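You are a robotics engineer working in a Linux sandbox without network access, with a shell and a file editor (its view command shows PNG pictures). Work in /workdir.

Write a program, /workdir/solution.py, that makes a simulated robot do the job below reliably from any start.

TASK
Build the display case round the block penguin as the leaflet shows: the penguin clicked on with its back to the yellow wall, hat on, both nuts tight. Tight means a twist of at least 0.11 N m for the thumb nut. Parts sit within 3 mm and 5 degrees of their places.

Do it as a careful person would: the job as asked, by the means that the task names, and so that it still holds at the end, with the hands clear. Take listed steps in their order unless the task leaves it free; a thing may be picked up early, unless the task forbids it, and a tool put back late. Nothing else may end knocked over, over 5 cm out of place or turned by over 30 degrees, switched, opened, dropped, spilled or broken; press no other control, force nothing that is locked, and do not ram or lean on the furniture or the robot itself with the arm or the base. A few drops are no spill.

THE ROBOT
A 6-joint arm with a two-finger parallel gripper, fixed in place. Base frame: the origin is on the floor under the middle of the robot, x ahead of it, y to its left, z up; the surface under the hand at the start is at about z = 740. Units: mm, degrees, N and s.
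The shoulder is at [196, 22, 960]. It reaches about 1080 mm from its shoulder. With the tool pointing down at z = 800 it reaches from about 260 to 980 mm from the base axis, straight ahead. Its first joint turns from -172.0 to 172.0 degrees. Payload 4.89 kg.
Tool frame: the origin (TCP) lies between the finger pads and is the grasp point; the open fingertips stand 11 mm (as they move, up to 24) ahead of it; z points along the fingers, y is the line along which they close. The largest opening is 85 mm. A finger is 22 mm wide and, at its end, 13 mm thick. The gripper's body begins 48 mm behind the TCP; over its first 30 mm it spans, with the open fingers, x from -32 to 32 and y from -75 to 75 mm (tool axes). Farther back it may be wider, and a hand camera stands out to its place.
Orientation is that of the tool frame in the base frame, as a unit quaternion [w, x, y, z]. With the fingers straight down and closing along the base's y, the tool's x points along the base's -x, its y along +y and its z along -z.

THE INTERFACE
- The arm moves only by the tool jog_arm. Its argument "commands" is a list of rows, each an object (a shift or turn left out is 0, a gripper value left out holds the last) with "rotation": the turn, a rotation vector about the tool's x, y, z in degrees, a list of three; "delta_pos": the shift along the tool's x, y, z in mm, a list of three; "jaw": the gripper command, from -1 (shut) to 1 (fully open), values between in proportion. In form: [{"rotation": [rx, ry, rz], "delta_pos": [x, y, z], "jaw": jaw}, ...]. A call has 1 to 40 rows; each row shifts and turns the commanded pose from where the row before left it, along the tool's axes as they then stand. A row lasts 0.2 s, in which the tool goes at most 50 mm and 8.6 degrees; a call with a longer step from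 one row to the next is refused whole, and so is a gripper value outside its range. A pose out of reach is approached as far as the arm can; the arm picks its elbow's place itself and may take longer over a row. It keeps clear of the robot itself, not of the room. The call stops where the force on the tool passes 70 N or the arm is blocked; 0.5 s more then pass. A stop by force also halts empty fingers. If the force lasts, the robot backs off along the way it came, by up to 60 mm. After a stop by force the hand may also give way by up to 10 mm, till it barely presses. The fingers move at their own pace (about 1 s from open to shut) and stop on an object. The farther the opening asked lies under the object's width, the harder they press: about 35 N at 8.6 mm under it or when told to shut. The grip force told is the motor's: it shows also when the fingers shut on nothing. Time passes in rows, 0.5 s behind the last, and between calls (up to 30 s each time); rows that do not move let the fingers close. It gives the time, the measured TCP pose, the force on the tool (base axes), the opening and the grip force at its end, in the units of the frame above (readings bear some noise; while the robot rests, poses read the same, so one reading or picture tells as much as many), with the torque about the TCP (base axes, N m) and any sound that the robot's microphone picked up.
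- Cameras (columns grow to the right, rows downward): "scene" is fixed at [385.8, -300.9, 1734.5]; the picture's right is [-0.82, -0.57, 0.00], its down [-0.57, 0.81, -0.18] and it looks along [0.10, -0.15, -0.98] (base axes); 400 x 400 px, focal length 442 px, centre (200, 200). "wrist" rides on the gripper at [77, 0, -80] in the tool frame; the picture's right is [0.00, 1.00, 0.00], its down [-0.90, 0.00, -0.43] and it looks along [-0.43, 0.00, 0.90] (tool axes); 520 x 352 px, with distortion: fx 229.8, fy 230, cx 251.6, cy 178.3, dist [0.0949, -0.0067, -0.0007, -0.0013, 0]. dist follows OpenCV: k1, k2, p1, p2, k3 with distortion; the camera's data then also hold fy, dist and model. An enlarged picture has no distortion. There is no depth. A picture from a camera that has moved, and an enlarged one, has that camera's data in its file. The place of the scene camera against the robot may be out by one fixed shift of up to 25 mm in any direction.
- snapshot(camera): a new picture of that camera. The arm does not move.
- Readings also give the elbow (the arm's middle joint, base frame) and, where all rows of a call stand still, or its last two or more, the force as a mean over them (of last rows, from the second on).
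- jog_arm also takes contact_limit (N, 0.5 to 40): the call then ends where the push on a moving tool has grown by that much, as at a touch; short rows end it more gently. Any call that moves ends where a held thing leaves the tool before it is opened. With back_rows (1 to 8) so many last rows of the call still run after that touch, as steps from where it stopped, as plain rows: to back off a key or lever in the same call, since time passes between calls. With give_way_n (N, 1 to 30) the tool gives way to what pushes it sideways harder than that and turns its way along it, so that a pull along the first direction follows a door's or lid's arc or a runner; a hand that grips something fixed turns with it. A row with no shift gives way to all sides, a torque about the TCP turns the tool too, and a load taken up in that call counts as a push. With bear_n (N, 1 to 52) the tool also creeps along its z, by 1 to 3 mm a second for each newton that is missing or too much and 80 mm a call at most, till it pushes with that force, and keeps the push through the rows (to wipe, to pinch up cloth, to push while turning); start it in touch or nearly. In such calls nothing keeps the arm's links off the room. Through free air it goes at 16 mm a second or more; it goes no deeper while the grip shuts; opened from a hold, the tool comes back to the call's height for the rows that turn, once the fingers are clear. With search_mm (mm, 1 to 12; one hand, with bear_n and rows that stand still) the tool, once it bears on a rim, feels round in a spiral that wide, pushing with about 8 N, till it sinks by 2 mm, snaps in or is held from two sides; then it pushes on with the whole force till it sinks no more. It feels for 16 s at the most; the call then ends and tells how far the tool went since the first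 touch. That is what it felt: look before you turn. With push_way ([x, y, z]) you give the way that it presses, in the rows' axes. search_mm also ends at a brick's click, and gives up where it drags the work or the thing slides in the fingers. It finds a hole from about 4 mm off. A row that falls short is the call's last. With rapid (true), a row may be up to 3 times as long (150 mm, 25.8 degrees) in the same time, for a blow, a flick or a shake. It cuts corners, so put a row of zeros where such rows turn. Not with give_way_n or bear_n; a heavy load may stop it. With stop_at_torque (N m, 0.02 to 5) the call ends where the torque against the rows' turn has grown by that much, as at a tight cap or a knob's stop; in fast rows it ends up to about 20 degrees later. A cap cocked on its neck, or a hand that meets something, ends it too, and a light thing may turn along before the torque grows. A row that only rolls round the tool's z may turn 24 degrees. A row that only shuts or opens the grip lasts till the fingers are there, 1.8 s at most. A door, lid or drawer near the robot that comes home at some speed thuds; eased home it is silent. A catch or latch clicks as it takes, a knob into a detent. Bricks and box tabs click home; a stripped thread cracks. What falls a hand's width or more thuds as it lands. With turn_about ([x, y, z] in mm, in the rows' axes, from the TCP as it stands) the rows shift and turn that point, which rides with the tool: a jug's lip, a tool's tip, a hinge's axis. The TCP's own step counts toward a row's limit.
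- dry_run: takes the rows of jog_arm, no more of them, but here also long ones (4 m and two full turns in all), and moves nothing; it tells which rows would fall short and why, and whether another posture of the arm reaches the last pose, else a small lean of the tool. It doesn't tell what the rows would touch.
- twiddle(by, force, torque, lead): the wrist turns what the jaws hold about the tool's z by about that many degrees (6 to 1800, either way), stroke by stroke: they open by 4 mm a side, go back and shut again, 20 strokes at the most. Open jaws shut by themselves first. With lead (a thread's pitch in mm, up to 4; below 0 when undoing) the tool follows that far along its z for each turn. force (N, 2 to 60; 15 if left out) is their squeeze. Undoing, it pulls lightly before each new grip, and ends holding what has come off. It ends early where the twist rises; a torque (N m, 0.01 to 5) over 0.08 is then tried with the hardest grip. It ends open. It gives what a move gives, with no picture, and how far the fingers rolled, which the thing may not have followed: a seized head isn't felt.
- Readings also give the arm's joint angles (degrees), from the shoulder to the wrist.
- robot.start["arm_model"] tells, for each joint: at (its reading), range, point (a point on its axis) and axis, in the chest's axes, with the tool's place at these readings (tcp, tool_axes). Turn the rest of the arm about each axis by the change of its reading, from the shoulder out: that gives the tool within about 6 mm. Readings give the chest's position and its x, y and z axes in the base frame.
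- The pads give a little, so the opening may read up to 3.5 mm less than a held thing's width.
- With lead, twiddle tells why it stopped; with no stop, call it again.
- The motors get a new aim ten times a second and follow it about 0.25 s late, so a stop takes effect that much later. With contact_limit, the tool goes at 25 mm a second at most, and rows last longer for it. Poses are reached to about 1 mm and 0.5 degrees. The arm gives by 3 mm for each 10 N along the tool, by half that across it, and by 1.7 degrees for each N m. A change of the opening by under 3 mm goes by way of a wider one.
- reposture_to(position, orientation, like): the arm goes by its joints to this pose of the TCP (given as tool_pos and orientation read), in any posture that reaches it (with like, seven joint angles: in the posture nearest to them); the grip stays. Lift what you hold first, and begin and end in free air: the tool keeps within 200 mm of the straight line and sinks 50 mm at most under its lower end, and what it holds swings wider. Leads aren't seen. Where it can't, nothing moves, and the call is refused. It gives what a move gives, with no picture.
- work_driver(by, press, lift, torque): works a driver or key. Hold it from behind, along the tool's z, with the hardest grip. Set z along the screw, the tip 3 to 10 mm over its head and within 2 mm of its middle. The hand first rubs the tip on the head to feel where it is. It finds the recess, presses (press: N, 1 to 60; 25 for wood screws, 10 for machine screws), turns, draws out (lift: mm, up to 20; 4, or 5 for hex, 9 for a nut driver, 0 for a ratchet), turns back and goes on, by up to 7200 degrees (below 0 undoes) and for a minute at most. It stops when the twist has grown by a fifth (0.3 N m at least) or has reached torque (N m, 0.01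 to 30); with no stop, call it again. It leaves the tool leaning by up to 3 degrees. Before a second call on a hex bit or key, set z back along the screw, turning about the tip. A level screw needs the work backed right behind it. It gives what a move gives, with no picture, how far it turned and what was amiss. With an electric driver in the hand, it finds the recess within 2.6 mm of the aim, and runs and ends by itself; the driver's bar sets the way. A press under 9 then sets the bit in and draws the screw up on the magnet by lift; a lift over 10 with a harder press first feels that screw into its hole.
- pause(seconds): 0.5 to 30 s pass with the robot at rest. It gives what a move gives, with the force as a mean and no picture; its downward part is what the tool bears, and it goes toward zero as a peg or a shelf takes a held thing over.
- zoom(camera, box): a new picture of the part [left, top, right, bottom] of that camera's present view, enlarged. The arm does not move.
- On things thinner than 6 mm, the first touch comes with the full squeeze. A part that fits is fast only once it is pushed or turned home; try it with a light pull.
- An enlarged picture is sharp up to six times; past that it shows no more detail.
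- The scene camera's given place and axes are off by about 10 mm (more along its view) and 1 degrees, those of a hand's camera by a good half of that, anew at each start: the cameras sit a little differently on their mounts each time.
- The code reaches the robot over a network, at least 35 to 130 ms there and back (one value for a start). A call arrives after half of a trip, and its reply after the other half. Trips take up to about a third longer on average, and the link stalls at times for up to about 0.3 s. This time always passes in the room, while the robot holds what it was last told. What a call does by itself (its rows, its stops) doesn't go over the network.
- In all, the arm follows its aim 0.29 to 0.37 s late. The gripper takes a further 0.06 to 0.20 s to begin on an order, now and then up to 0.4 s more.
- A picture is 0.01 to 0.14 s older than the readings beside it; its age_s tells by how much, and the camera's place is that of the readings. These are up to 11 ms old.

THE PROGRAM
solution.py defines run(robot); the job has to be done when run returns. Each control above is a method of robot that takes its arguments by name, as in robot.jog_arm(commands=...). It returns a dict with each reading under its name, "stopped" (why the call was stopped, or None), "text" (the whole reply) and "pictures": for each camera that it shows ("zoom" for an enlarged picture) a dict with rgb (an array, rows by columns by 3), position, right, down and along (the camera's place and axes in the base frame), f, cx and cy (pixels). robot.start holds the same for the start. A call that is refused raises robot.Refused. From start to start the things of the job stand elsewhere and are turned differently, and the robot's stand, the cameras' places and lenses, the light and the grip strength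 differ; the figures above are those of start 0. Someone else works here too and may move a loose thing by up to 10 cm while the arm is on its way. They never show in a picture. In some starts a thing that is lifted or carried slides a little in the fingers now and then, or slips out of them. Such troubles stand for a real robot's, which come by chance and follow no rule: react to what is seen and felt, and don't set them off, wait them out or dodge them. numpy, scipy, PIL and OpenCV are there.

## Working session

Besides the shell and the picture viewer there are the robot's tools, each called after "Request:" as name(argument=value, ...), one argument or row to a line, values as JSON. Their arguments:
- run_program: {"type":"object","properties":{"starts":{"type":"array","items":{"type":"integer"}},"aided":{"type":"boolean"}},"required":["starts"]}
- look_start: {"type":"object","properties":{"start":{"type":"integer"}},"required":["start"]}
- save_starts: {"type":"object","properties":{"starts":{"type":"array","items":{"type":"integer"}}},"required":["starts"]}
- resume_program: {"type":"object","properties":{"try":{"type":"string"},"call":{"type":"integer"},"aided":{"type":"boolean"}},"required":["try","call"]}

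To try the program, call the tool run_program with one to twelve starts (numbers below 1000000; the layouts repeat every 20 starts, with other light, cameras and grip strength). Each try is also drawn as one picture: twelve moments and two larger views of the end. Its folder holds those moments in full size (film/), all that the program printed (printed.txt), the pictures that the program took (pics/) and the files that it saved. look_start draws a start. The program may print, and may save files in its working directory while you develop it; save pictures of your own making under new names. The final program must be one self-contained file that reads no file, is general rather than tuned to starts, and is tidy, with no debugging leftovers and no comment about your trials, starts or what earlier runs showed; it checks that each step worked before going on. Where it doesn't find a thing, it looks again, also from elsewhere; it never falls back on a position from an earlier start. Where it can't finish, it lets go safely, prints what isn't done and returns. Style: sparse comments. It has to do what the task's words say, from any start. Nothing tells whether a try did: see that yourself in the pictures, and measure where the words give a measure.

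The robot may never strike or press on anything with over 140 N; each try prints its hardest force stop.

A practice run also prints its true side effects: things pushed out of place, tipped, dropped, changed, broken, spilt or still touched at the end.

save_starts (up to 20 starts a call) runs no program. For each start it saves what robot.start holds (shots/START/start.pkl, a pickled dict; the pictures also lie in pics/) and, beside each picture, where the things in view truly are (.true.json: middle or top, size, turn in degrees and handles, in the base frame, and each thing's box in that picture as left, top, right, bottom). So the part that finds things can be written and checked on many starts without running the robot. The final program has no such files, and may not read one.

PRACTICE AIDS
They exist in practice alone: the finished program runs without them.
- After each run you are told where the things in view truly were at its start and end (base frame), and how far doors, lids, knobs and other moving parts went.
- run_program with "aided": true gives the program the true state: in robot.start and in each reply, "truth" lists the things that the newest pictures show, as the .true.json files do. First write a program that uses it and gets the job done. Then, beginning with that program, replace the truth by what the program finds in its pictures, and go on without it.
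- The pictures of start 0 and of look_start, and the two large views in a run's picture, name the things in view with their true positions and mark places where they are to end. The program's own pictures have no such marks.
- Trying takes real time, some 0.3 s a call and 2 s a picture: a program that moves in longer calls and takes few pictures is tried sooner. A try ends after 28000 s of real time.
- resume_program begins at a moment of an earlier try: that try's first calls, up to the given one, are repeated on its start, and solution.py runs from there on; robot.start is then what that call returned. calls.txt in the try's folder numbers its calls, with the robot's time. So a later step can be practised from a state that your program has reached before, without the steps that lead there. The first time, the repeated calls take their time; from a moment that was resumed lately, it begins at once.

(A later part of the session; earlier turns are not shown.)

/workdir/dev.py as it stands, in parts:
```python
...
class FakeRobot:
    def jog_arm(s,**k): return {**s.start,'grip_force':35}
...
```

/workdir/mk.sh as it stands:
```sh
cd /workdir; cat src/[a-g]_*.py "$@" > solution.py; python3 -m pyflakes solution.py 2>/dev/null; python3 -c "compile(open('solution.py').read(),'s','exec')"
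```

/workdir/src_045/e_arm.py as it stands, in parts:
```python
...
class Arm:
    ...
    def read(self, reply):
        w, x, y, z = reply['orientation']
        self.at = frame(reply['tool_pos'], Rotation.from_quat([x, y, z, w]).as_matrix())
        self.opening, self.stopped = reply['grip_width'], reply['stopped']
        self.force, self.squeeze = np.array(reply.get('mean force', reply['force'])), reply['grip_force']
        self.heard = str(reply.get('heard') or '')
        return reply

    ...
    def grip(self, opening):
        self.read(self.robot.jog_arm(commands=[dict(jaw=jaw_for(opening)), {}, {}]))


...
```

Request:
run_program(
  starts=[103,104,105,106,107,108,109,110,111,112,113,114],
  aided=true,
)

```text
start 103: the program ran to its end; ended at 1218 s after 410 calls; force stops 0; side effects: none; picture: runs/047_start103/film.png
truly, at the start (base frame, mm): case plinth middle [637.0, -474.0, 815.0], turned 93.0 degrees; corner post middle [365.0, -496.0, 798.0], turned -135.0 degrees; corner post middle [315.0, -546.0, 798.0], turned -135.0 degrees; acrylic pane middle [636.0, -216.0, 797.0], turned -135.0 degrees; acrylic pane middle [675.0, -256.0, 797.0], turned -135.0 degrees; acrylic pane middle [714.0, -295.0, 797.0], turned -135.0 degrees; case lid middle [427.0, -658.0, 761.0], turned 147.0 degrees; block penguin middle [540.0, -577.0, 786.0], turned 126.0 degrees; red bobble hat middle [452.0, -448.0, 760.0], turned -132.0 degrees; thumb nut middle [500.0, -302.0, 755.0], turned -59.0 degrees; thumb nut middle [424.0, -396.0, 755.0], turned 48.0 degrees; folded yellow t-shirt middle [188.0, -760.0, 771.0], turned -134.0 degrees; folded yellow t-shirt middle [197.0, -764.0, 750.0], turned -136.0 degrees
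truly, at the end (base frame, mm): case plinth middle [637.0, -473.0, 815.0], turned 93.0 degrees; corner post middle [685.0, -517.0, 818.0], turned -86.0 degrees; corner post middle [680.0, -425.0, 818.0], turned -86.0 degrees; acrylic pane middle [682.0, -470.0, 817.0], turned -87.0 degrees; acrylic pane middle [634.0, -427.0, 817.0], turned 3.0 degrees; case lid middle [637.0, -473.0, 881.0], turned 3.0 degrees; block penguin middle [641.0, -473.0, 811.0], turned 93.0 degrees; thumb nut middle [681.0, -425.0, 880.0], turned -148.0 degrees; thumb nut middle [685.0, -517.0, 880.0], turned -39.0 degrees; case work board middle [570.0, -434.0, 754.0], turned -135.0 degrees; case leaflet middle [781.0, -632.0, 873.0], turned -138.0 degrees
lid: the lid is not seen where it was
The case is built.
cpu 132 wall 1413 pics 109

start 104: the program ran to its end; ended at 1124 s after 387 calls; force stops 0; side effects: none; picture: runs/047_start104/film.png
truly, at the start (base frame, mm): case plinth middle [477.0, -371.0, 815.0], turned -69.0 degrees; corner post middle [284.0, -515.0, 798.0], turned -135.0 degrees; corner post middle [235.0, -564.0, 798.0], turned -135.0 degrees; acrylic pane middle [555.0, -234.0, 797.0], turned -135.0 degrees; acrylic pane middle [594.0, -273.0, 797.0], turned -135.0 degrees; acrylic pane middle [633.0, -312.0, 797.0], turned -135.0 degrees; case lid middle [453.0, -619.0, 761.0], turned 32.0 degrees; block penguin middle [352.0, -490.0, 786.0], turned -67.0 degrees; red bobble hat middle [709.0, -317.0, 760.0], turned -135.0 degrees; thumb nut middle [594.0, -474.0, 755.0], turned -137.0 degrees; thumb nut middle [710.0, -438.0, 755.0], turned -4.0 degrees; case work board middle [490.0, -452.0, 754.0], turned -135.0 degrees
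truly, at the end (base frame, mm): case plinth middle [476.0, -371.0, 815.0], turned -69.0 degrees; case lid middle [476.0, -372.0, 881.0], turned -69.0 degrees; thumb nut middle [450.0, -430.0, 880.0], turned 137.0 degrees; thumb nut middle [417.0, -345.0, 880.0], turned -106.0 degrees; case work board middle [490.0, -452.0, 754.0], turned -135.0 degrees; case leaflet middle [657.0, -687.0, 873.0], turned -138.0 degrees
The case is built.
cpu 128 wall 1356 pics 104

start 105: the program ran to its end; ended at 1206 s after 439 calls; force stops 0; side effects: none; picture: runs/047_start105/film.png
truly, at the start (base frame, mm): case plinth middle [410.0, -269.0, 815.0], turned 107.0 degrees; corner post middle [276.0, -348.0, 798.0], turned -136.0 degrees; corner post middle [225.0, -396.0, 798.0], turned -136.0 degrees; acrylic pane middle [552.0, -73.0, 797.0], turned -136.0 degrees; acrylic pane middle [590.0, -113.0, 797.0], turned -136.0 degrees; acrylic pane middle [628.0, -153.0, 797.0], turned -136.0 degrees; case lid middle [372.0, -528.0, 761.0], turned 83.0 degrees; block penguin middle [488.0, -434.0, 786.0], turned 69.0 degrees; red bobble hat middle [592.0, -289.0, 760.0], turned -42.0 degrees; thumb nut middle [678.0, -252.0, 755.0], turned 56.0 degrees; thumb nut middle [466.0, -136.0, 755.0], turned 157.0 degrees; case work board middle [482.0, -289.0, 754.0], turned -136.0 degrees; case leaflet middle [694.0, -486.0, 873.0], turned -134.0 degrees
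truly, at the end (base frame, mm): case plinth middle [410.0, -268.0, 815.0], turned 107.0 degrees; corner post middle [440.0, -210.0, 818.0], turned -72.0 degrees; acrylic pane middle [396.0, -224.0, 817.0], turned 17.0 degrees; case lid middle [410.0, -268.0, 881.0], turned 17.0 degrees; thumb nut middle [467.0, -298.0, 880.0], turned 148.0 degrees; thumb nut middle [440.0, -210.0, 880.0], turned 54.0 degrees; case work board middle [482.0, -290.0, 754.0], turned -136.0 degrees; case leaflet middle [694.0, -486.0, 873.0], turned -134.0 degrees
left nut: the left nut is not seen where it was
The case is built.
cpu 151 wall 1470 pics 120

start 106: the program ran to its end; ended at 1117 s after 387 calls; force stops 0; side effects: none; picture: runs/047_start106/film.png
truly, at the start (base frame, mm): case plinth middle [570.0, -435.0, 815.0], turned -143.0 degrees; corner post middle [354.0, -562.0, 798.0], turned -137.0 degrees; corner post middle [303.0, -609.0, 798.0], turned -137.0 degrees; acrylic pane middle [635.0, -291.0, 797.0], turned -137.0 degrees; acrylic pane middle [672.0, -331.0, 797.0], turned -137.0 degrees; acrylic pane middle [710.0, -372.0, 797.0], turned -137.0 degrees; case lid middle [493.0, -689.0, 761.0], turned 57.0 degrees; block penguin middle [269.0, -657.0, 782.0], turned -49.0 degrees; red bobble hat middle [428.0, -406.0, 758.0], turned 7.0 degrees; thumb nut middle [753.0, -409.0, 755.0], turned -50.0 degrees; thumb nut middle [598.0, -598.0, 755.0], turned -85.0 degrees; case work board middle [562.0, -506.0, 754.0], turned -137.0 degrees
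truly, at the end (base frame, mm): case plinth middle [570.0, -435.0, 815.0], turned -143.0 degrees; corner post middle [579.0, -371.0, 818.0], turned -52.0 degrees; corner post middle [505.0, -426.0, 818.0], turned -53.0 degrees; acrylic pane middle [542.0, -399.0, 817.0], turned 37.0 degrees; case lid middle [570.0, -435.0, 881.0], turned -143.0 degrees; thumb nut middle [579.0, -371.0, 880.0], turned 125.0 degrees; thumb nut middle [505.0, -426.0, 880.0], turned -158.0 degrees; case work board middle [562.0, -507.0, 754.0], turned -137.0 degrees; case leaflet middle [743.0, -758.0, 873.0], turned -134.0 degrees
The case is built.
cpu 118 wall 1345 pics 105

start 107: the program ran to its end; ended at 1240 s after 432 calls; force stops 0; side effects: none; picture: runs/047_start107/film.png
truly, at the start (base frame, mm): case plinth middle [422.0, -308.0, 815.0], turned -124.0 degrees; corner post middle [240.0, -399.0, 798.0], turned -137.0 degrees; corner post middle [189.0, -446.0, 798.0], turned -137.0 degrees; acrylic pane middle [519.0, -126.0, 797.0], turned -137.0 degrees; acrylic pane middle [556.0, -166.0, 797.0], turned -137.0 degrees; acrylic pane middle [594.0, -207.0, 797.0], turned -137.0 degrees; case lid middle [365.0, -513.0, 761.0], turned -138.0 degrees; block penguin middle [224.0, -535.0, 786.0], turned 30.0 degrees; red bobble hat middle [604.0, -103.0, 760.0], turned 159.0 degrees; thumb nut middle [684.0, -250.0, 755.0], turned -84.0 degrees; thumb nut middle [548.0, -362.0, 755.0], turned 18.0 degrees; folded yellow t-shirt middle [81.0, -654.0, 771.0], turned -134.0 degrees; folded yellow t-shirt middle [91.0, -658.0, 750.0], turned -136.0 degrees
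truly, at the end (base frame, mm): case plinth middle [422.0, -308.0, 815.0], turned -123.0 degrees; corner post middle [409.0, -244.0, 818.0], turned -34.0 degrees; case lid middle [422.0, -308.0, 881.0], turned 57.0 degrees; thumb nut middle [409.0, -244.0, 880.0], turned 162.0 degrees; thumb nut middle [358.0, -321.0, 880.0], turned 159.0 degrees; case work board middle [447.0, -342.0, 754.0], turned -137.0 degrees; case leaflet middle [643.0, -587.0, 873.0], turned -129.0 degrees
The case is built.
cpu 150 wall 1473 pics 119

start 108: the program ran to its end; ended at 1237 s after 421 calls; force stops 0; side effects: none; picture: runs/047_start108/film.png
truly, at the start (base frame, mm): case plinth middle [434.0, -372.0, 815.0], turned -30.0 degrees; corner post middle [284.0, -489.0, 798.0], turned -138.0 degrees; corner post middle [232.0, -537.0, 798.0], turned -138.0 degrees; acrylic pane middle [566.0, -220.0, 797.0], turned -138.0 degrees; acrylic pane middle [603.0, -261.0, 797.0], turned -138.0 degrees; acrylic pane middle [640.0, -301.0, 797.0], turned -138.0 degrees; case lid middle [285.0, -616.0, 761.0], turned 47.0 degrees; block penguin middle [379.0, -687.0, 786.0], turned 149.0 degrees; red bobble hat middle [709.0, -301.0, 760.0], turned -30.0 degrees; thumb nut middle [483.0, -566.0, 755.0], turned 136.0 degrees; thumb nut middle [627.0, -393.0, 755.0], turned -130.0 degrees; case work board middle [491.0, -435.0, 754.0], turned -138.0 degrees
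truly, at the end (base frame, mm): case plinth middle [434.0, -372.0, 815.0], turned -30.0 degrees; corner post middle [371.0, -389.0, 818.0], turned -30.0 degrees; corner post middle [451.0, -435.0, 818.0], turned -30.0 degrees; acrylic pane middle [412.0, -412.0, 817.0], turned -30.0 degrees; acrylic pane middle [394.0, -349.0, 817.0], turned -120.0 degrees; case lid middle [434.0, -372.0, 881.0], turned -29.0 degrees; block penguin middle [432.0, -376.0, 811.0], turned -30.0 degrees; thumb nut middle [451.0, -435.0, 880.0], turned 17.0 degrees; thumb nut middle [371.0, -389.0, 880.0], turned 105.0 degrees; case work board middle [491.0, -435.0, 754.0], turned -138.0 degrees; case leaflet middle [622.0, -738.0, 873.0], turned -137.0 degrees
penguin: stopped in row 7: the held thing left the tool; the commanded pose is now the measured one
The case is built.
cpu 159 wall 1481 pics 115

start 109: the program ran to its end; ended at 1164 s after 417 calls; force stops 0; side effects: none; picture: runs/047_start109/film.png
truly, at the start (base frame, mm): case plinth middle [413.0, -454.0, 815.0], turned -48.0 degrees; corner post middle [309.0, -546.0, 798.0], turned -134.0 degrees; corner post middle [261.0, -596.0, 798.0], turned -134.0 degrees; acrylic pane middle [576.0, -261.0, 797.0], turned -134.0 degrees; acrylic pane middle [615.0, -299.0, 797.0], turned -134.0 degrees; acrylic pane middle [655.0, -338.0, 797.0], turned -134.0 degrees; case lid middle [460.0, -687.0, 761.0], turned -49.0 degrees; block penguin middle [413.0, -794.0, 786.0], turned -70.0 degrees; red bobble hat middle [695.0, -405.0, 760.0], turned -132.0 degrees; thumb nut middle [668.0, -212.0, 755.0], turned -90.0 degrees; thumb nut middle [512.0, -277.0, 755.0], turned -124.0 degrees
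truly, at the end (base frame, mm): case plinth middle [413.0, -454.0, 815.0], turned -48.0 degrees; corner post middle [348.0, -450.0, 818.0], turned -48.0 degrees; corner post middle [410.0, -519.0, 818.0], turned -49.0 degrees; case lid middle [413.0, -454.0, 881.0], turned -138.0 degrees; thumb nut middle [348.0, -451.0, 880.0], turned 161.0 degrees; thumb nut middle [409.0, -519.0, 880.0], turned -79.0 degrees; case work board middle [514.0, -480.0, 754.0], turned -134.0 degrees; case leaflet middle [715.0, -704.0, 873.0], turned -134.0 degrees
right nut: stopped in row 8: the held thing left the tool; the commanded pose is now the measured one
The case is built.
cpu 143 wall 1390 pics 114

start 110: the program ran to its end; ended at 1143 s after 386 calls; force stops 0; side effects: none; picture: runs/047_start110/film.png
truly, at the start (base frame, mm): case plinth middle [481.0, -509.0, 815.0], turned -135.0 degrees; corner post middle [315.0, -612.0, 798.0], turned -135.0 degrees; corner post middle [265.0, -661.0, 798.0], turned -135.0 degrees; acrylic pane middle [584.0, -330.0, 797.0], turned -135.0 degrees; acrylic pane middle [623.0, -369.0, 797.0], turned -135.0 degrees; acrylic pane middle [662.0, -408.0, 797.0], turned -135.0 degrees; case lid middle [383.0, -728.0, 761.0], turned -175.0 degrees; block penguin middle [535.0, -638.0, 786.0], turned -121.0 degrees; red bobble hat middle [742.0, -483.0, 760.0], turned -57.0 degrees; thumb nut middle [354.0, -531.0, 755.0], turned 19.0 degrees; thumb nut middle [629.0, -491.0, 755.0], turned -95.0 degrees; case work board middle [520.0, -548.0, 754.0], turned -135.0 degrees
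truly, at the end (base frame, mm): case plinth middle [481.0, -510.0, 815.0], turned -135.0 degrees; corner post middle [481.0, -444.0, 818.0], turned -45.0 degrees; corner post middle [416.0, -509.0, 818.0], turned -45.0 degrees; acrylic pane middle [449.0, -477.0, 817.0], turned -135.0 degrees; acrylic pane middle [513.0, -477.0, 817.0], turned 135.0 degrees; case lid middle [481.0, -510.0, 881.0], turned -45.0 degrees; block penguin middle [478.0, -507.0, 811.0], turned -135.0 degrees; thumb nut middle [481.0, -444.0, 880.0], turned 138.0 degrees; thumb nut middle [416.0, -510.0, 880.0], turned -75.0 degrees; case work board middle [520.0, -548.0, 754.0], turned -135.0 degrees
The case is built.
cpu 147 wall 1401 pics 104

start 111: the program ran to its end; ended at 1284 s after 461 calls; force stops 0; side effects: none; picture: runs/047_start111/film.png
truly, at the start (base frame, mm): case plinth middle [642.0, -348.0, 815.0], turned 130.0 degrees; corner post middle [395.0, -384.0, 798.0], turned -136.0 degrees; corner post middle [345.0, -432.0, 798.0], turned -136.0 degrees; acrylic pane middle [671.0, -108.0, 797.0], turned -136.0 degrees; acrylic pane middle [709.0, -148.0, 797.0], turned -136.0 degrees; acrylic pane middle [747.0, -187.0, 797.0], turned -136.0 degrees; case lid middle [410.0, -513.0, 761.0], turned 5.0 degrees; block penguin middle [469.0, -329.0, 786.0], turned -38.0 degrees; red bobble hat middle [567.0, -482.0, 760.0], turned 122.0 degrees; thumb nut middle [516.0, -206.0, 755.0], turned 133.0 degrees; thumb nut middle [649.0, -84.0, 755.0], turned -125.0 degrees; case work board middle [602.0, -325.0, 754.0], turned -136.0 degrees
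truly, at the end (base frame, mm): case plinth middle [643.0, -348.0, 815.0], turned 130.0 degrees; corner post middle [708.0, -354.0, 818.0], turned 39.0 degrees; corner post middle [648.0, -283.0, 818.0], turned -48.0 degrees; acrylic pane middle [678.0, -318.0, 817.0], turned -50.0 degrees; acrylic pane middle [613.0, -313.0, 817.0], turned -140.0 degrees; acrylic pane middle [673.0, -383.0, 817.0], turned 40.0 degrees; case lid middle [643.0, -349.0, 881.0], turned -50.0 degrees; block penguin middle [646.0, -346.0, 811.0], turned 131.0 degrees; thumb nut middle [708.0, -353.0, 880.0], turned 16.0 degrees; thumb nut middle [649.0, -283.0, 880.0], turned 43.0 degrees; case work board middle [602.0, -325.0, 754.0], turned -136.0 degrees; case leaflet middle [830.0, -553.0, 873.0], turned -125.0 degrees
left post: stopped in row 8: the held thing left the tool; the commanded pose is now the measured one
The case is built.
cpu 169 wall 1515 pics 126

start 112: the program ran to its end; ended at 1162 s after 406 calls; force stops 0; side effects: none; picture: runs/047_start112/film.png
truly, at the start (base frame, mm): case plinth middle [557.0, -423.0, 815.0], turned 43.0 degrees; corner post middle [391.0, -546.0, 798.0], turned -135.0 degrees; corner post middle [342.0, -595.0, 798.0], turned -135.0 degrees; acrylic pane middle [659.0, -262.0, 797.0], turned -135.0 degrees; acrylic pane middle [698.0, -300.0, 797.0], turned -135.0 degrees; acrylic pane middle [737.0, -339.0, 797.0], turned -135.0 degrees; case lid middle [643.0, -568.0, 761.0], turned 64.0 degrees; block penguin middle [293.0, -536.0, 782.0], turned -143.0 degrees; red bobble hat middle [721.0, -203.0, 760.0], turned 8.0 degrees; thumb nut middle [711.0, -423.0, 755.0], turned -78.0 degrees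; thumb nut middle [778.0, -243.0, 755.0], turned -164.0 degrees
truly, at the end (base frame, mm): case plinth middle [558.0, -421.0, 815.0], turned 44.0 degrees; case lid middle [558.0, -421.0, 881.0], turned -46.0 degrees; thumb nut middle [623.0, -422.0, 880.0], turned 15.0 degrees; thumb nut middle [557.0, -486.0, 880.0], turned 152.0 degrees; case work board middle [596.0, -481.0, 754.0], turned -135.0 degrees; case leaflet middle [769.0, -743.0, 873.0], turned -142.0 degrees
The case is built.
cpu 146 wall 1424 pics 109

start 113: the program ran to its end; ended at 1109 s after 393 calls; force stops 0; side effects: none; picture: runs/047_start113/film.png
truly, at the start (base frame, mm): case plinth middle [584.0, -408.0, 815.0], turned -136.0 degrees; corner post middle [416.0, -507.0, 798.0], turned -136.0 degrees; corner post middle [365.0, -555.0, 798.0], turned -136.0 degrees; acrylic pane middle [692.0, -231.0, 797.0], turned -136.0 degrees; acrylic pane middle [730.0, -271.0, 797.0], turned -136.0 degrees; acrylic pane middle [768.0, -311.0, 797.0], turned -136.0 degrees; case lid middle [547.0, -641.0, 761.0], turned -151.0 degrees; block penguin middle [683.0, -566.0, 786.0], turned -86.0 degrees; red bobble hat middle [759.0, -181.0, 760.0], turned -43.0 degrees; thumb nut middle [712.0, -455.0, 755.0], turned -151.0 degrees; thumb nut middle [619.0, -238.0, 755.0], turned -88.0 degrees; folded yellow t-shirt middle [258.0, -760.0, 771.0], turned -134.0 degrees; folded yellow t-shirt middle [268.0, -764.0, 750.0], turned -136.0 degrees
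truly, at the end (base frame, mm): case plinth middle [584.0, -408.0, 815.0], turned -136.0 degrees; corner post middle [585.0, -343.0, 818.0], turned -46.0 degrees; corner post middle [518.0, -407.0, 818.0], turned -46.0 degrees; acrylic pane middle [551.0, -440.0, 817.0], turned 134.0 degrees; case lid middle [583.0, -408.0, 881.0], turned 44.0 degrees; block penguin middle [581.0, -405.0, 811.0], turned -137.0 degrees; thumb nut middle [585.0, -343.0, 880.0], turned -175.0 degrees; thumb nut middle [518.0, -407.0, 880.0], turned -161.0 degrees; case work board middle [622.0, -448.0, 754.0], turned -136.0 degrees
The case is built.
cpu 124 wall 1343 pics 107

start 114: the program ran to its end; ended at 1190 s after 430 calls; force stops 0; side effects: none; picture: runs/047_start114/film.png
truly, at the start (base frame, mm): case plinth middle [474.0, -525.0, 815.0], turned 149.0 degrees; corner post middle [244.0, -470.0, 798.0], turned -135.0 degrees; corner post middle [194.0, -520.0, 798.0], turned -135.0 degrees; acrylic pane middle [514.0, -188.0, 797.0], turned -135.0 degrees; acrylic pane middle [553.0, -227.0, 797.0], turned -135.0 degrees; acrylic pane middle [591.0, -266.0, 797.0], turned -135.0 degrees; case lid middle [310.0, -657.0, 761.0], turned 155.0 degrees; block penguin middle [352.0, -308.0, 786.0], turned 144.0 degrees; red bobble hat middle [537.0, -354.0, 760.0], turned 131.0 degrees; thumb nut middle [294.0, -365.0, 755.0], turned 38.0 degrees; thumb nut middle [671.0, -378.0, 755.0], turned 62.0 degrees; case work board middle [449.0, -407.0, 754.0], turned -135.0 degrees
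truly, at the end (base frame, mm): case plinth middle [474.0, -525.0, 815.0], turned 149.0 degrees; corner post middle [537.0, -510.0, 818.0], turned -31.0 degrees; corner post middle [459.0, -462.0, 818.0], turned -31.0 degrees; acrylic pane middle [497.0, -486.0, 817.0], turned -31.0 degrees; case lid middle [474.0, -526.0, 881.0], turned 59.0 degrees; block penguin middle [476.0, -522.0, 811.0], turned 149.0 degrees; thumb nut middle [537.0, -510.0, 880.0], turned -30.0 degrees; thumb nut middle [459.0, -462.0, 880.0], turned -52.0 degrees; case work board middle [449.0, -407.0, 754.0], turned -135.0 degrees; case leaflet middle [702.0, -605.0, 873.0], turned -129.0 degrees
hat: the hat is not seen where it was
The case is built.
cpu 150 wall 1458 pics 118
```

```bash
cd /workdir && export OMP_NUM_THREADS=1 && python3 chk.py 047
```

```text
047_start103 missing [] off []
047_start104 missing [] off []
047_start105 missing [] off []
047_start106 missing [] off []
047_start107 missing [] off []
047_start108 missing [] off []
047_start109 missing [] off []
047_start110 missing [] off []
047_start111 missing [] off ['pL:[  0.4   0.   -1.  180. ]']
047_start112 missing [] off []
047_start113 missing [] off []
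047_start114 missing [] off []
```

```bash
cd /workdir && sh mk.sh && cmp solution.py final_045.py && echo same && cat src/a_geom.py | head -30 && grep -n -i -e 'open(' -e pickle -e truth -e 'imwrite' -e 'debug' -e 'start [0-9]' -e 'trial' solution.py; grep -n 'print(' solution.py
```

```text
same
"""Builds the display case round the block penguin.

Every part is a model of convex solids. The models are found in the wrist camera's pictures by
colour, fitted to their edges, and used again to keep the hand clear of its surroundings.
"""
import contextlib
import copy
import functools
import itertools

import cv2
import numpy as np
from scipy import ndimage
from scipy.spatial import ConvexHull
from scipy.spatial.transform import Rotation


# ---------------------------------------------------------------- geometry

def rot(v):
    return Rotation.from_rotvec(v, degrees=True).as_matrix()


def rotvec(R):
    return Rotation.from_matrix(R[:3, :3]).as_rotvec(degrees=True)


def frame(p=(0, 0, 0), R=None):
    T = np.eye(4)
    T[:3, 3] = p
1796:                print(f'{part.name}: {trouble}')
1804:                print(f'The {post.name} may not stand square.')
1823:        print('The case is built.')
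1825:        print(f'Stopped: {trouble}. Not done:', ', '.join(p.name for p in job.parts if not p.placed))
```

Request:
run_program(
  starts=[115,116,117,118,119,120,121,122,123,124],
)

```text
start 115: the program ran to its end; ended at 1370 s after 545 calls; force stops 0; side effects: none; picture: runs/048_start115/film.png
truly, at the start (base frame, mm): case plinth middle [420.0, -262.0, 815.0], turned -136.0 degrees; corner post middle [253.0, -363.0, 798.0], turned -136.0 degrees; corner post middle [202.0, -411.0, 798.0], turned -136.0 degrees; acrylic pane middle [525.0, -84.0, 797.0], turned -136.0 degrees; acrylic pane middle [564.0, -123.0, 797.0], turned -136.0 degrees; acrylic pane middle [602.0, -162.0, 797.0], turned -136.0 degrees; case lid middle [336.0, -531.0, 761.0], turned 49.0 degrees; block penguin middle [277.0, -313.0, 786.0], turned 141.0 degrees; red bobble hat middle [661.0, -332.0, 758.0], turned -54.0 degrees; thumb nut middle [625.0, -276.0, 755.0], turned -24.0 degrees; thumb nut middle [500.0, -157.0, 755.0], turned -45.0 degrees; folded yellow t-shirt middle [117.0, -618.0, 771.0], turned -134.0 degrees; case work board middle [458.0, -301.0, 754.0], turned -136.0 degrees; folded yellow t-shirt middle [127.0, -623.0, 750.0], turned -136.0 degrees
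truly, at the end (base frame, mm): case plinth middle [421.0, -262.0, 815.0], turned -136.0 degrees; corner post middle [422.0, -197.0, 818.0], turned -48.0 degrees; corner post middle [356.0, -261.0, 818.0], turned -135.0 degrees; case lid middle [421.0, -262.0, 881.0], turned -136.0 degrees; thumb nut middle [356.0, -261.0, 880.0], turned -157.0 degrees; thumb nut middle [422.0, -197.0, 880.0], turned -1.0 degrees; case work board middle [459.0, -302.0, 754.0], turned -136.0 degrees
right post: stopped in row 12: the held thing left the tool; the commanded pose is now the measured one
The case is built.

start 116: the program ran to its end; ended at 1098 s after 379 calls; force stops 0; side effects: none; picture: runs/048_start116/film.png
truly, at the start (base frame, mm): case plinth middle [556.0, -363.0, 815.0], turned 128.0 degrees; corner post middle [306.0, -395.0, 798.0], turned -137.0 degrees; corner post middle [255.0, -442.0, 798.0], turned -137.0 degrees; acrylic pane middle [587.0, -124.0, 797.0], turned -137.0 degrees; acrylic pane middle [624.0, -164.0, 797.0], turned -137.0 degrees; acrylic pane middle [661.0, -205.0, 797.0], turned -137.0 degrees; case lid middle [367.0, -507.0, 761.0], turned 118.0 degrees; block penguin middle [340.0, -362.0, 786.0], turned -54.0 degrees; red bobble hat middle [355.0, -255.0, 757.0], turned -126.0 degrees; thumb nut middle [421.0, -290.0, 755.0], turned -62.0 degrees; thumb nut middle [480.0, -248.0, 755.0], turned -170.0 degrees; folded yellow t-shirt middle [152.0, -654.0, 771.0], turned -134.0 degrees; folded yellow t-shirt middle [162.0, -658.0, 750.0], turned -136.0 degrees; crumpled yellow t-shirt middle [354.0, -832.0, 773.0]
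truly, at the end (base frame, mm): case plinth middle [556.0, -363.0, 815.0], turned 129.0 degrees; corner post middle [620.0, -370.0, 818.0], turned -50.0 degrees; corner post middle [563.0, -298.0, 818.0], turned -51.0 degrees; acrylic pane middle [591.0, -334.0, 817.0], turned -51.0 degrees; acrylic pane middle [527.0, -327.0, 817.0], turned 39.0 degrees; acrylic pane middle [584.0, -398.0, 817.0], turned 39.0 degrees; case lid middle [556.0, -363.0, 881.0], turned 39.0 degrees; block penguin middle [559.0, -360.0, 811.0], turned 129.0 degrees; thumb nut middle [620.0, -370.0, 880.0], turned 178.0 degrees; thumb nut middle [563.0, -298.0, 880.0], turned -139.0 degrees; case work board middle [514.0, -339.0, 754.0], turned -137.0 degrees; case leaflet middle [631.0, -627.0, 873.0], turned -135.0 degrees
The case is built.

start 117: the program ran to its end; ended at 1078 s after 377 calls; force stops 0; side effects: none; picture: runs/048_start117/film.png
truly, at the start (base frame, mm): case plinth middle [531.0, -340.0, 815.0], turned -113.0 degrees; corner post middle [325.0, -408.0, 798.0], turned -133.0 degrees; corner post middle [277.0, -459.0, 798.0], turned -133.0 degrees; acrylic pane middle [585.0, -117.0, 797.0], turned -133.0 degrees; acrylic pane middle [625.0, -154.0, 797.0], turned -133.0 degrees; acrylic pane middle [665.0, -192.0, 797.0], turned -133.0 degrees; case lid middle [473.0, -518.0, 761.0], turned 156.0 degrees; block penguin middle [607.0, -433.0, 786.0], turned 46.0 degrees; red bobble hat middle [489.0, -141.0, 758.0], turned 23.0 degrees; thumb nut middle [376.0, -366.0, 755.0], turned -44.0 degrees; thumb nut middle [605.0, -45.0, 755.0], turned -129.0 degrees; case work board middle [528.0, -337.0, 754.0], turned -133.0 degrees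; case leaflet middle [734.0, -560.0, 873.0], turned -137.0 degrees
truly, at the end (base frame, mm): case plinth middle [530.0, -340.0, 815.0], turned -113.0 degrees; corner post middle [506.0, -280.0, 818.0], turned -23.0 degrees; corner post middle [470.0, -365.0, 818.0], turned -24.0 degrees; acrylic pane middle [548.0, -298.0, 817.0], turned -23.0 degrees; case lid middle [531.0, -341.0, 881.0], turned 67.0 degrees; thumb nut middle [506.0, -280.0, 880.0], turned -107.0 degrees; thumb nut middle [470.0, -365.0, 880.0], turned 49.0 degrees; case work board middle [528.0, -337.0, 754.0], turned -133.0 degrees; case leaflet middle [734.0, -560.0, 873.0], turned -137.0 degrees
The case is built.

start 118: the program ran to its end; ended at 1142 s after 401 calls; force stops 0; side effects: none; picture: runs/048_start118/film.png
truly, at the start (base frame, mm): case plinth middle [350.0, -421.0, 815.0], turned 39.0 degrees; corner post middle [223.0, -470.0, 798.0], turned -137.0 degrees; corner post middle [171.0, -518.0, 798.0], turned -137.0 degrees; acrylic pane middle [503.0, -199.0, 797.0], turned -137.0 degrees; acrylic pane middle [540.0, -240.0, 797.0], turned -137.0 degrees; acrylic pane middle [578.0, -280.0, 797.0], turned -137.0 degrees; case lid middle [323.0, -623.0, 761.0], turned -133.0 degrees; block penguin middle [606.0, -393.0, 786.0], turned -6.0 degrees; red bobble hat middle [386.0, -525.0, 760.0], turned 16.0 degrees; thumb nut middle [485.0, -360.0, 755.0], turned 137.0 degrees; thumb nut middle [530.0, -468.0, 755.0], turned -176.0 degrees; folded yellow t-shirt middle [81.0, -724.0, 771.0], turned -134.0 degrees; folded yellow t-shirt middle [91.0, -729.0, 750.0], turned -136.0 degrees
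truly, at the end (base frame, mm): case plinth middle [349.0, -421.0, 815.0], turned 39.0 degrees; corner post middle [342.0, -486.0, 818.0], turned -50.0 degrees; corner post middle [414.0, -427.0, 818.0], turned -51.0 degrees; acrylic pane middle [385.0, -392.0, 817.0], turned -51.0 degrees; case lid middle [349.0, -420.0, 881.0], turned 129.0 degrees; block penguin middle [352.0, -424.0, 811.0], turned 39.0 degrees; thumb nut middle [343.0, -485.0, 880.0], turned -5.0 degrees; thumb nut middle [414.0, -427.0, 880.0], turned 38.0 degrees; case work board middle [430.0, -415.0, 754.0], turned -137.0 degrees; case leaflet middle [705.0, -606.0, 873.0], turned -123.0 degrees
The case is built.

start 119: the program ran to its end; ended at 1143 s after 414 calls; force stops 0; side effects: none; picture: runs/048_start119/film.png
truly, at the start (base frame, mm): case plinth middle [397.0, -443.0, 815.0], turned 47.0 degrees; corner post middle [193.0, -504.0, 798.0], turned -136.0 degrees; corner post middle [143.0, -552.0, 798.0], turned -136.0 degrees; acrylic pane middle [469.0, -228.0, 797.0], turned -136.0 degrees; acrylic pane middle [507.0, -267.0, 797.0], turned -136.0 degrees; acrylic pane middle [545.0, -307.0, 797.0], turned -136.0 degrees; case lid middle [366.0, -624.0, 761.0], turned -123.0 degrees; block penguin middle [191.0, -603.0, 786.0], turned 115.0 degrees; red bobble hat middle [569.0, -453.0, 760.0], turned -82.0 degrees; thumb nut middle [244.0, -572.0, 755.0], turned -41.0 degrees; thumb nut middle [231.0, -521.0, 755.0], turned -65.0 degrees; folded yellow t-shirt middle [46.0, -760.0, 771.0], turned -134.0 degrees; case work board middle [400.0, -444.0, 754.0], turned -136.0 degrees; folded yellow t-shirt middle [56.0, -764.0, 750.0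], turned -136.0 degrees
truly, at the end (base frame, mm): case plinth middle [397.0, -443.0, 815.0], turned 47.0 degrees; corner post middle [399.0, -508.0, 818.0], turned -42.0 degrees; corner post middle [462.0, -440.0, 818.0], turned -43.0 degrees; acrylic pane middle [430.0, -473.0, 817.0], turned 47.0 degrees; acrylic pane middle [427.0, -409.0, 817.0], turned -42.0 degrees; case lid middle [396.0, -443.0, 881.0], turned 137.0 degrees; block penguin middle [400.0, -445.0, 811.0], turned 47.0 degrees; thumb nut middle [462.0, -440.0, 880.0], turned -145.0 degrees; thumb nut middle [399.0, -508.0, 880.0], turned -98.0 degrees; case work board middle [400.0, -445.0, 754.0], turned -136.0 degrees; case leaflet middle [679.0, -594.0, 873.0], turned -133.0 degrees
The case is built.

start 120: the program ran to its end; ended at 1127 s after 416 calls; force stops 0; side effects: none; picture: runs/048_start120/film.png
truly, at the start (base frame, mm): case plinth middle [463.0, -407.0, 815.0], turned 133.0 degrees; corner post middle [296.0, -499.0, 798.0], turned -135.0 degrees; corner post middle [246.0, -548.0, 798.0], turned -135.0 degrees; acrylic pane middle [567.0, -218.0, 797.0], turned -135.0 degrees; acrylic pane middle [606.0, -257.0, 797.0], turned -135.0 degrees; acrylic pane middle [644.0, -296.0, 797.0], turned -135.0 degrees; case lid middle [361.0, -682.0, 761.0], turned -147.0 degrees; block penguin middle [386.0, -505.0, 786.0], turned -123.0 degrees; red bobble hat middle [589.0, -480.0, 760.0], turned 12.0 degrees; thumb nut middle [370.0, -326.0, 747.0], turned 141.0 degrees; thumb nut middle [337.0, -440.0, 755.0], turned -36.0 degrees; case work board middle [501.0, -436.0, 754.0], turned -135.0 degrees
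truly, at the end (base frame, mm): case plinth middle [464.0, -407.0, 815.0], turned 133.0 degrees; corner post middle [466.0, -342.0, 818.0], turned -46.0 degrees; acrylic pane middle [432.0, -374.0, 817.0], turned 43.0 degrees; case lid middle [464.0, -408.0, 881.0], turned 132.0 degrees; thumb nut middle [466.0, -342.0, 880.0], turned 83.0 degrees; thumb nut middle [529.0, -410.0, 880.0], turned 70.0 degrees; case work board middle [502.0, -436.0, 754.0], turned -135.0 degrees; case leaflet middle [747.0, -634.0, 873.0], turned -136.0 degrees
The case is built.

start 121: the program ran to its end; ended at 676 s after 232 calls; force stops 0; side effects: case penguin broken; picture: runs/048_start121/film.png
truly, at the start (base frame, mm): case plinth middle [467.0, -387.0, 815.0], turned -56.0 degrees; corner post middle [345.0, -496.0, 798.0], turned -139.0 degrees; corner post middle [292.0, -542.0, 798.0], turned -139.0 degrees; acrylic pane middle [634.0, -234.0, 797.0], turned -139.0 degrees; acrylic pane middle [670.0, -275.0, 797.0], turned -139.0 degrees; acrylic pane middle [706.0, -317.0, 797.0], turned -139.0 degrees; case lid middle [390.0, -664.0, 761.0], turned 116.0 degrees; block penguin middle [627.0, -518.0, 786.0], turned -21.0 degrees; red bobble hat middle [586.0, -636.0, 757.0], turned 130.0 degrees; thumb nut middle [438.0, -519.0, 755.0], turned 51.0 degrees; thumb nut middle [732.0, -491.0, 755.0], turned -18.0 degrees
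truly, at the end (base frame, mm): case plinth middle [467.0, -387.0, 815.0], turned -56.0 degrees; corner post middle [345.0, -496.0, 798.0], turned -139.0 degrees; corner post middle [292.0, -542.0, 798.0], turned -139.0 degrees; acrylic pane middle [634.0, -234.0, 797.0], turned -139.0 degrees; acrylic pane middle [670.0, -275.0, 797.0], turned -139.0 degrees; acrylic pane middle [706.0, -317.0, 797.0], turned -139.0 degrees; case lid middle [390.0, -664.0, 761.0], turned 116.0 degrees; block penguin middle [-5269.0, 6113.0, -59962.0], turned -21.0 degrees; red bobble hat middle [586.0, -636.0, 757.0], turned 130.0 degrees; thumb nut middle [438.0, -519.0, 755.0], turned 51.0 degrees; thumb nut middle [732.0, -491.0, 755.0], turned -18.0 degrees; case work board middle [554.0, -447.0, 754.0], turned -139.0 degrees; folded yellow t-shirt middle [188.0, -760.0, 771.0], turned -134.0 degrees; folded yellow t-shirt middle [197.0, -764.0, 750.0], turned -136.0 degrees
penguin: the fingers missed the penguin
Stopped: the penguin was not found. Not done: penguin, hat, left post, right post, left pane, right pane, front pane, lid, left nut, right nut

start 122: the program ran to its end; ended at 1132 s after 409 calls; force stops 0; side effects: none; picture: runs/048_start122/film.png
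truly, at the start (base frame, mm): case plinth middle [500.0, -394.0, 815.0], turned -135.0 degrees; corner post middle [334.0, -497.0, 798.0], turned -135.0 degrees; corner post middle [285.0, -547.0, 798.0], turned -135.0 degrees; acrylic pane middle [603.0, -214.0, 797.0], turned -135.0 degrees; acrylic pane middle [642.0, -253.0, 797.0], turned -135.0 degrees; acrylic pane middle [681.0, -292.0, 797.0], turned -135.0 degrees; case lid middle [429.0, -683.0, 761.0], turned -173.0 degrees; block penguin middle [622.0, -554.0, 786.0], turned 116.0 degrees; red bobble hat middle [558.0, -477.0, 760.0], turned 30.0 degrees; thumb nut middle [498.0, -530.0, 755.0], turned 16.0 degrees; thumb nut middle [725.0, -233.0, 755.0], turned -129.0 degrees; folded yellow t-shirt middle [188.0, -760.0, 771.0], turned -134.0 degrees; folded yellow t-shirt middle [197.0, -764.0, 750.0], turned -136.0 degrees
truly, at the end (base frame, mm): case plinth middle [500.0, -393.0, 815.0], turned -135.0 degrees; corner post middle [434.0, -393.0, 818.0], turned -46.0 degrees; acrylic pane middle [467.0, -426.0, 817.0], turned -45.0 degrees; case lid middle [500.0, -393.0, 881.0], turned -45.0 degrees; thumb nut middle [435.0, -393.0, 880.0], turned -118.0 degrees; thumb nut middle [500.0, -328.0, 880.0], turned 121.0 degrees; case work board middle [539.0, -433.0, 754.0], turned -135.0 degrees
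left nut: the left nut is not seen where it was
The case is built.

start 123: the program ran to its end; ended at 1166 s after 420 calls; force stops 0; side effects: none; picture: runs/048_start123/film.png
truly, at the start (base frame, mm): case plinth middle [637.0, -474.0, 815.0], turned 93.0 degrees; corner post middle [365.0, -496.0, 798.0], turned -135.0 degrees; corner post middle [315.0, -546.0, 798.0], turned -135.0 degrees; acrylic pane middle [636.0, -216.0, 797.0], turned -135.0 degrees; acrylic pane middle [675.0, -256.0, 797.0], turned -135.0 degrees; acrylic pane middle [714.0, -295.0, 797.0], turned -135.0 degrees; case lid middle [427.0, -658.0, 761.0], turned 147.0 degrees; block penguin middle [540.0, -577.0, 786.0], turned 126.0 degrees; red bobble hat middle [452.0, -448.0, 760.0], turned -132.0 degrees; thumb nut middle [500.0, -302.0, 755.0], turned -59.0 degrees; thumb nut middle [424.0, -396.0, 755.0], turned 48.0 degrees; folded yellow t-shirt middle [188.0, -760.0, 771.0], turned -134.0 degrees; folded yellow t-shirt middle [197.0, -764.0, 750.0], turned -136.0 degrees; case work board middle [570.0, -434.0, 754.0], turned -135.0 degrees
truly, at the end (base frame, mm): case plinth middle [637.0, -473.0, 815.0], turned 93.0 degrees; corner post middle [681.0, -425.0, 818.0], turned -86.0 degrees; acrylic pane middle [635.0, -428.0, 817.0], turned 3.0 degrees; case lid middle [637.0, -474.0, 881.0], turned 93.0 degrees; thumb nut middle [681.0, -425.0, 880.0], turned -162.0 degrees; thumb nut middle [685.0, -517.0, 880.0], turned 170.0 degrees; case work board middle [570.0, -434.0, 754.0], turned -135.0 degrees; case leaflet middle [781.0, -632.0, 873.0], turned -138.0 degrees
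The case is built.

start 124: the program ran to its end; ended at 1168 s after 410 calls; force stops 0; side effects: none; picture: runs/048_start124/film.png
truly, at the start (base frame, mm): case plinth middle [477.0, -371.0, 815.0], turned -69.0 degrees; corner post middle [284.0, -515.0, 798.0], turned -135.0 degrees; corner post middle [235.0, -564.0, 798.0], turned -135.0 degrees; acrylic pane middle [555.0, -234.0, 797.0], turned -135.0 degrees; acrylic pane middle [594.0, -273.0, 797.0], turned -135.0 degrees; acrylic pane middle [633.0, -312.0, 797.0], turned -135.0 degrees; case lid middle [454.0, -619.0, 761.0], turned 32.0 degrees; block penguin middle [352.0, -490.0, 786.0], turned -67.0 degrees; red bobble hat middle [709.0, -317.0, 760.0], turned -135.0 degrees; thumb nut middle [594.0, -474.0, 755.0], turned -137.0 degrees; thumb nut middle [710.0, -438.0, 755.0], turned -4.0 degrees; case work board middle [490.0, -452.0, 754.0], turned -135.0 degrees; case leaflet middle [657.0, -687.0, 873.0], turned -138.0 degrees
truly, at the end (base frame, mm): case plinth middle [477.0, -371.0, 815.0], turned -69.0 degrees; corner post middle [417.0, -344.0, 818.0], turned -69.0 degrees; corner post middle [450.0, -431.0, 818.0], turned -69.0 degrees; acrylic pane middle [434.0, -387.0, 817.0], turned -69.0 degrees; case lid middle [476.0, -371.0, 881.0], turned -69.0 degrees; block penguin middle [473.0, -372.0, 811.0], turned -69.0 degrees; thumb nut middle [450.0, -430.0, 880.0], turned 68.0 degrees; thumb nut middle [417.0, -344.0, 880.0], turned -37.0 degrees; case work board middle [490.0, -452.0, 754.0], turned -135.0 degrees; case leaflet middle [657.0, -687.0, 873.0], turned -138.0 degrees
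The case is built.
```

```bash
cd /workdir && head -3 runs/048_start121/calls.txt | cut -c1-400; sed -n 36,50p runs/048_start121/calls.txt | cut -c1-330; ls runs/048_start121/pics | grep png | sed -n 12,22p; grep -n -i -e 'broke' -e 'crush' log.txt | head
```

```text
1 2.4 s jog_arm
2 5.7 s jog_arm
3 5.8 s zoom
36 84.4 s zoom
37 85.4 s jog_arm
38 88.3 s jog_arm
39 88.4 s zoom
40 95.8 s jog_arm
41 100.0 s jog_arm
42 104.6 s jog_arm
43 104.6 s zoom
44 108.4 s jog_arm
45 111.1 s jog_arm
46 112.6 s jog_arm
47 115.8 s jog_arm
48 118.1 s jog_arm
49 120.5 s jog_arm
50 120.5 s zoom
038_zoom.png
041_zoom.png
045_zoom.png
049_zoom.png
055_zoom.png
064_zoom.png
068_zoom.png
072_zoom.png
075_zoom.png
078_zoom.png
082_zoom.png
```

```bash
cd /workdir && for d in runs/04[67]_*; do echo -n "$(basename $d) "; grep -m1 -o 'w [0-9.]* [0-9.]*' $d/log.txt | tr '\n' ' '; awk '/> pick penguin/{f=1} f&&/jog_arm/{n++; if(n==2||n==3) {match($0,/w [0-9.]+ [0-9.]+/); printf "| pen %s ", substr($0,RSTART,RLENGTH)}} n==3{exit}' $d/log.txt;  awk '/> pick hat/{f=1} f&&/jog_arm/{n++; if(n==2) {match($0,/w [0-9.]+ [0-9.]+/); printf "| hat %s ", substr($0,RSTART,RLENGTH)}} n==3{exit}' $d/log.txt; echo; done
```

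```text
046_start100 w 84.9 0.1 | pen w 31.9 22.3 | pen w 31.9 22.4 | hat w 32.0 20.2 
046_start101 w 84.7 0.0 | pen w 31.9 22.1 | pen w 31.9 21.8 | hat w 32.8 21.5 
046_start102 w 85.3 0.1 | pen w 32.1 26.8 | pen w 32.1 25.9 | hat w 31.8 25.9 
046_start91 w 85.4 0.1 | pen w 32.2 20.9 | pen w 32.2 21.1 | hat w 32.0 20.9 
046_start92 w 85.5 0.1 | pen w 32.2 21.8 | pen w 32.2 21.7 | hat w 31.8 21.8 
046_start93 w 85.2 0.0 | pen w 31.7 25.7 | pen w 31.7 25.3 | hat w 31.7 22.8 
046_start94 w 85.5 0.0 | pen w 32.1 25.4 | pen w 29.6 0.1 | hat w 32.2 25.7 
046_start95 w 85.2 0.1 | pen w 31.8 22.9 | pen w 31.8 22.8 | hat w 32.6 23.3 
046_start96 w 85.3 0.2 | pen w 32.2 32.8 | pen w 32.2 33.4 | hat w 32.1 33.1 
046_start97 w 85.2 0.2 | pen w 32.0 31.6 | pen w 32.0 31.3 | hat w 31.9 31.4 
046_start98 w 84.6 0.0 | pen w 32.0 21.8 | pen w 32.0 22.3 | hat w 32.2 20.7 
046_start99 w 85.2 0.1 | pen w 31.6 28.3 | pen w 31.6 27.9 | hat w 31.6 28.4 
047_start103 w 85.1 0.0 | pen w 32.0 24.6 | pen w 32.0 24.4 | hat w 31.7 24.5 
047_start104 w 85.2 0.1 | pen w 32.1 22.9 | pen w 32.1 22.8 | hat w 32.1 23.3 
047_start105 w 85.2 0.0 | pen w 32.2 38.1 | pen w 32.2 37.6 | hat w 32.1 38.1 
047_start106 w 85.0 0.0 | pen w 32.0 23.7 | pen w 32.0 23.5 | hat w 31.8 23.6 
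047_start107 w 85.3 0.2 | pen w 31.9 22.1 | pen w 31.9 22.0 | hat w 32.1 22.4 
047_start108 w 85.3 0.2 | pen w 32.2 30.1 | pen w 25.3 0.1 | hat w 31.8 30.3 
047_start109 w 85.7 0.0 | pen w 32.0 23.6 | pen w 32.0 23.9 | hat w 31.8 23.6 
047_start110 w 84.9 0.0 | pen w 31.9 26.9 | pen w 31.9 27.1 | hat w 32.1 27.3 
047_start111 w 85.3 0.1 | pen w 32.1 23.1 | pen w 32.1 22.5 | hat w 32.0 23.4 
047_start112 w 85.2 0.1 | pen w 32.0 23.8 | pen w 32.0 24.2 | hat w 31.9 23.9 
047_start113 w 85.1 0.1 | pen w 31.9 27.8 | pen w 31.9 27.3 | hat w 32.1 27.4 
047_start114 w 84.9 0.1 | pen w 32.0 21.9 | pen w 32.0 22.2 | hat w 84.9 0.0 
```

```bash
cd /workdir && for d in runs/04[67]_*; do echo -n "$(basename $d | cut -c10-) "; awk '/> pick penguin/{f=1} f&&/jog_arm/{n++; if(n==2) {match($0,/w [0-9.]+ [0-9.]+/); printf "pen %s ", substr($0,RSTART+7,RLENGTH-7)}} n==3{exit}' $d/log.txt;  awk '/> pick left post/{f=1} f&&/jog_arm/{n++; if(n==2) {match($0,/w [0-9.]+ [0-9.]+/); printf "post %s ", substr($0,RSTART+7,RLENGTH-7)}} n==3{exit}' $d/log.txt; echo -n "t1 $(head -1 $d/calls.txt | cut -d' ' -f2) ; "; done; echo; grep -l 'broken' runs/*/printed.txt; grep -n -i 'broke\|BRICK_SQ\|strength' *.py | grep -v '^solution\|^final' | cut -c1-170 | head -20
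```

```text
100 pen 22.3 post 23.9 t1 2.3 ; 101 pen 22.1 post 21.9 t1 2.3 ; 102 pen 26.8 post 34.3 t1 2.4 ; 91 pen 20.9 post 21.1 t1 2.3 ; 92 pen 21.8 post 36.5 t1 2.4 ; 93 pen 25.7 post 28.9 t1 2.3 ; 94 pen 25.4 post 42.7 t1 2.4 ; 95 pen 22.9 post 44.1 t1 2.3 ; 96 pen 32.8 post 33.7 t1 2.3 ; 97 pen 31.6 post 31.7 t1 2.3 ; 98 pen 21.8 post 22.8 t1 2.2 ; 99 pen 28.3 post 28.9 t1 2.3 ; 103 pen 24.6 post 41.5 t1 2.4 ; 104 pen 22.9 post 24.5 t1 2.4 ; 105 pen 38.1 post 38.2 t1 2.3 ; 106 pen 23.7 post 29.4 t1 2.4 ; 107 pen 22.1 post 26.3 t1 2.4 ; 108 pen 30.1 post 30.5 t1 2.4 ; 109 pen 23.6 post 30.2 t1 2.3 ; 110 pen 26.9 post 28.0 t1 2.4 ; 111 pen 23.1 post 39.7 t1 2.4 ; 112 pen 23.8 post 40.7 t1 2.3 ; 113 pen 27.8 post 34.7 t1 2.3 ; 114 pen 21.9 post 26.6 t1 2.3 ; 
dev.py:38:            Js.append(np.column_stack([p.J]+cols));S.append(p.strength);px.append(p.pixel)
g4.py:17:        Js.append(np.c_[p.J,nx/100,p.normal*X[:,2:]/230,nx*r2/100,p.normal[:,1]*X[:,1]/100,p.normal*p.pixel[:,None]]);S.append(p.strength);px.append(p.pixel);vid
t16.py:31:        print(part.name, 'strength %.0f' % self.strength, ' | '.join(out))
```

```bash
cd /workdir && python3 - <<'E'
import cv2,numpy as np
ims=[cv2.imread(f'runs/048_start121/pics/{n}_zoom.png') for n in ('041','045','049','055')]
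cv2.imwrite('v/a.png',np.vstack([np.hstack(ims[:2]),np.hstack(ims[2:])]))
E
```

```text
(no output)
```

View /workdir/v/a.png

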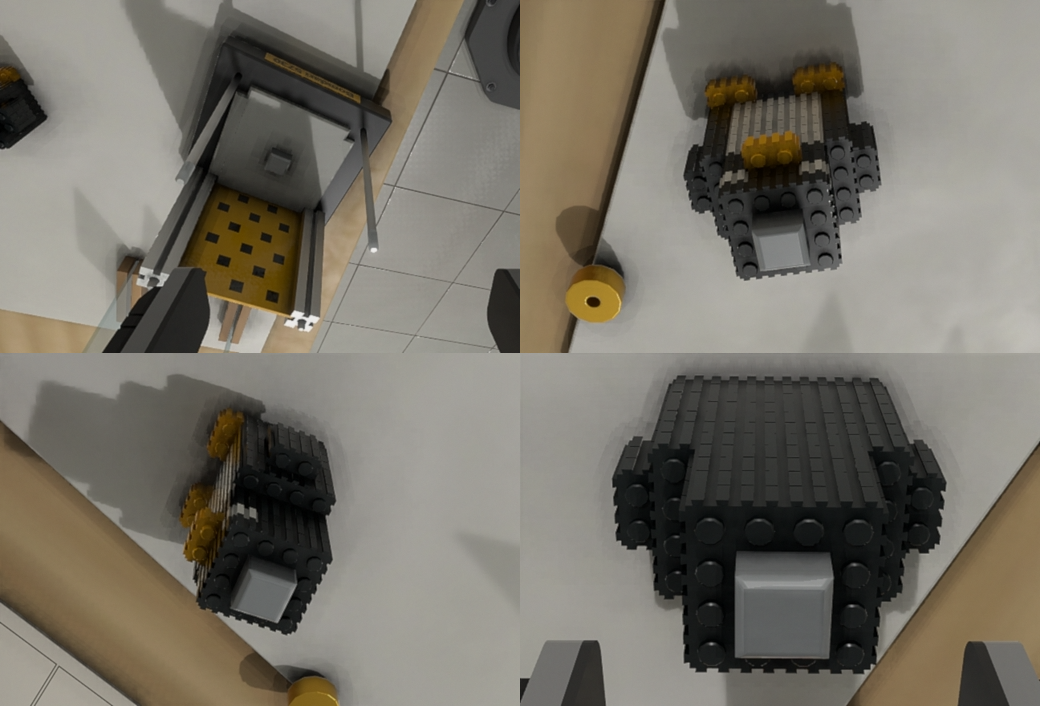

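```bash
cd /workdir && cat t16.py | head -40; cat > t19.py <<'E'
def run(robot):
    arm = Arm(robot); out = []
    arm.grip(0); out.append((arm.opening, arm.squeeze))
    for _ in range(4):
        arm.read(robot.jog_arm(commands=[{}])); out.append((arm.opening, arm.squeeze))
    print(out)
E
sh mk.sh t19.py
```

```text
_assemble = Job.assemble
def assemble(self, part):
    if part.model in (POST, LID, NUT):
        _assemble(self, part)
Job.assemble = assemble

_let_go = Job.let_go
def let_go(self):
    arm = self.arm
    def yaw(part):
        r = self.robot.zoom(camera='wrist', box=[100, 100, 420, 316])
        c = apply(part.T, [0, 0, 7])
        ts = [t for t in r['truth'] if t['name'] == 'thumb nut' and np.linalg.norm(t['centre'] - c) < 10]
        return ts[0]['yaw'] if ts else np.nan
    for part in self.parts[-2:]:
        if not part.placed:
            continue
        self.travel(self.round_nut(part, 0), 34)
        y0, out = yaw(part), []
        for tq in (0.11, 0.11, 0.14, 0.17, 0.20, 0.25, 0.3, 0.4):
            arm.grip(0)
            a = arm.at.copy()
            arm.read(self.robot.jog_arm(commands=[dict(rotation=[0, 0, 1.5])] * 20, stop_at_torque=tq))
            arm.aim, stopped, heard = arm.at.copy(), bool(arm.stopped), arm.heard
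            went = rotvec(inv(a) @ arm.at)[2]
            arm.grip(34)
            out.append('%.2f:%s hand %.0f nut %.0f %s' % (tq, 'stop' if stopped else 'FREE', went, wrap(y0 - yaw(part)), heard))
            arm.move(self.round_nut(part, 0), step=2, settle=2)
        print(part.name, 'strength %.0f' % self.strength, ' | '.join(out))
        arm.move(raised(arm.aim, 25), step=5, contact_limit=6)
    _let_go(self)
Job.let_go = let_go
```

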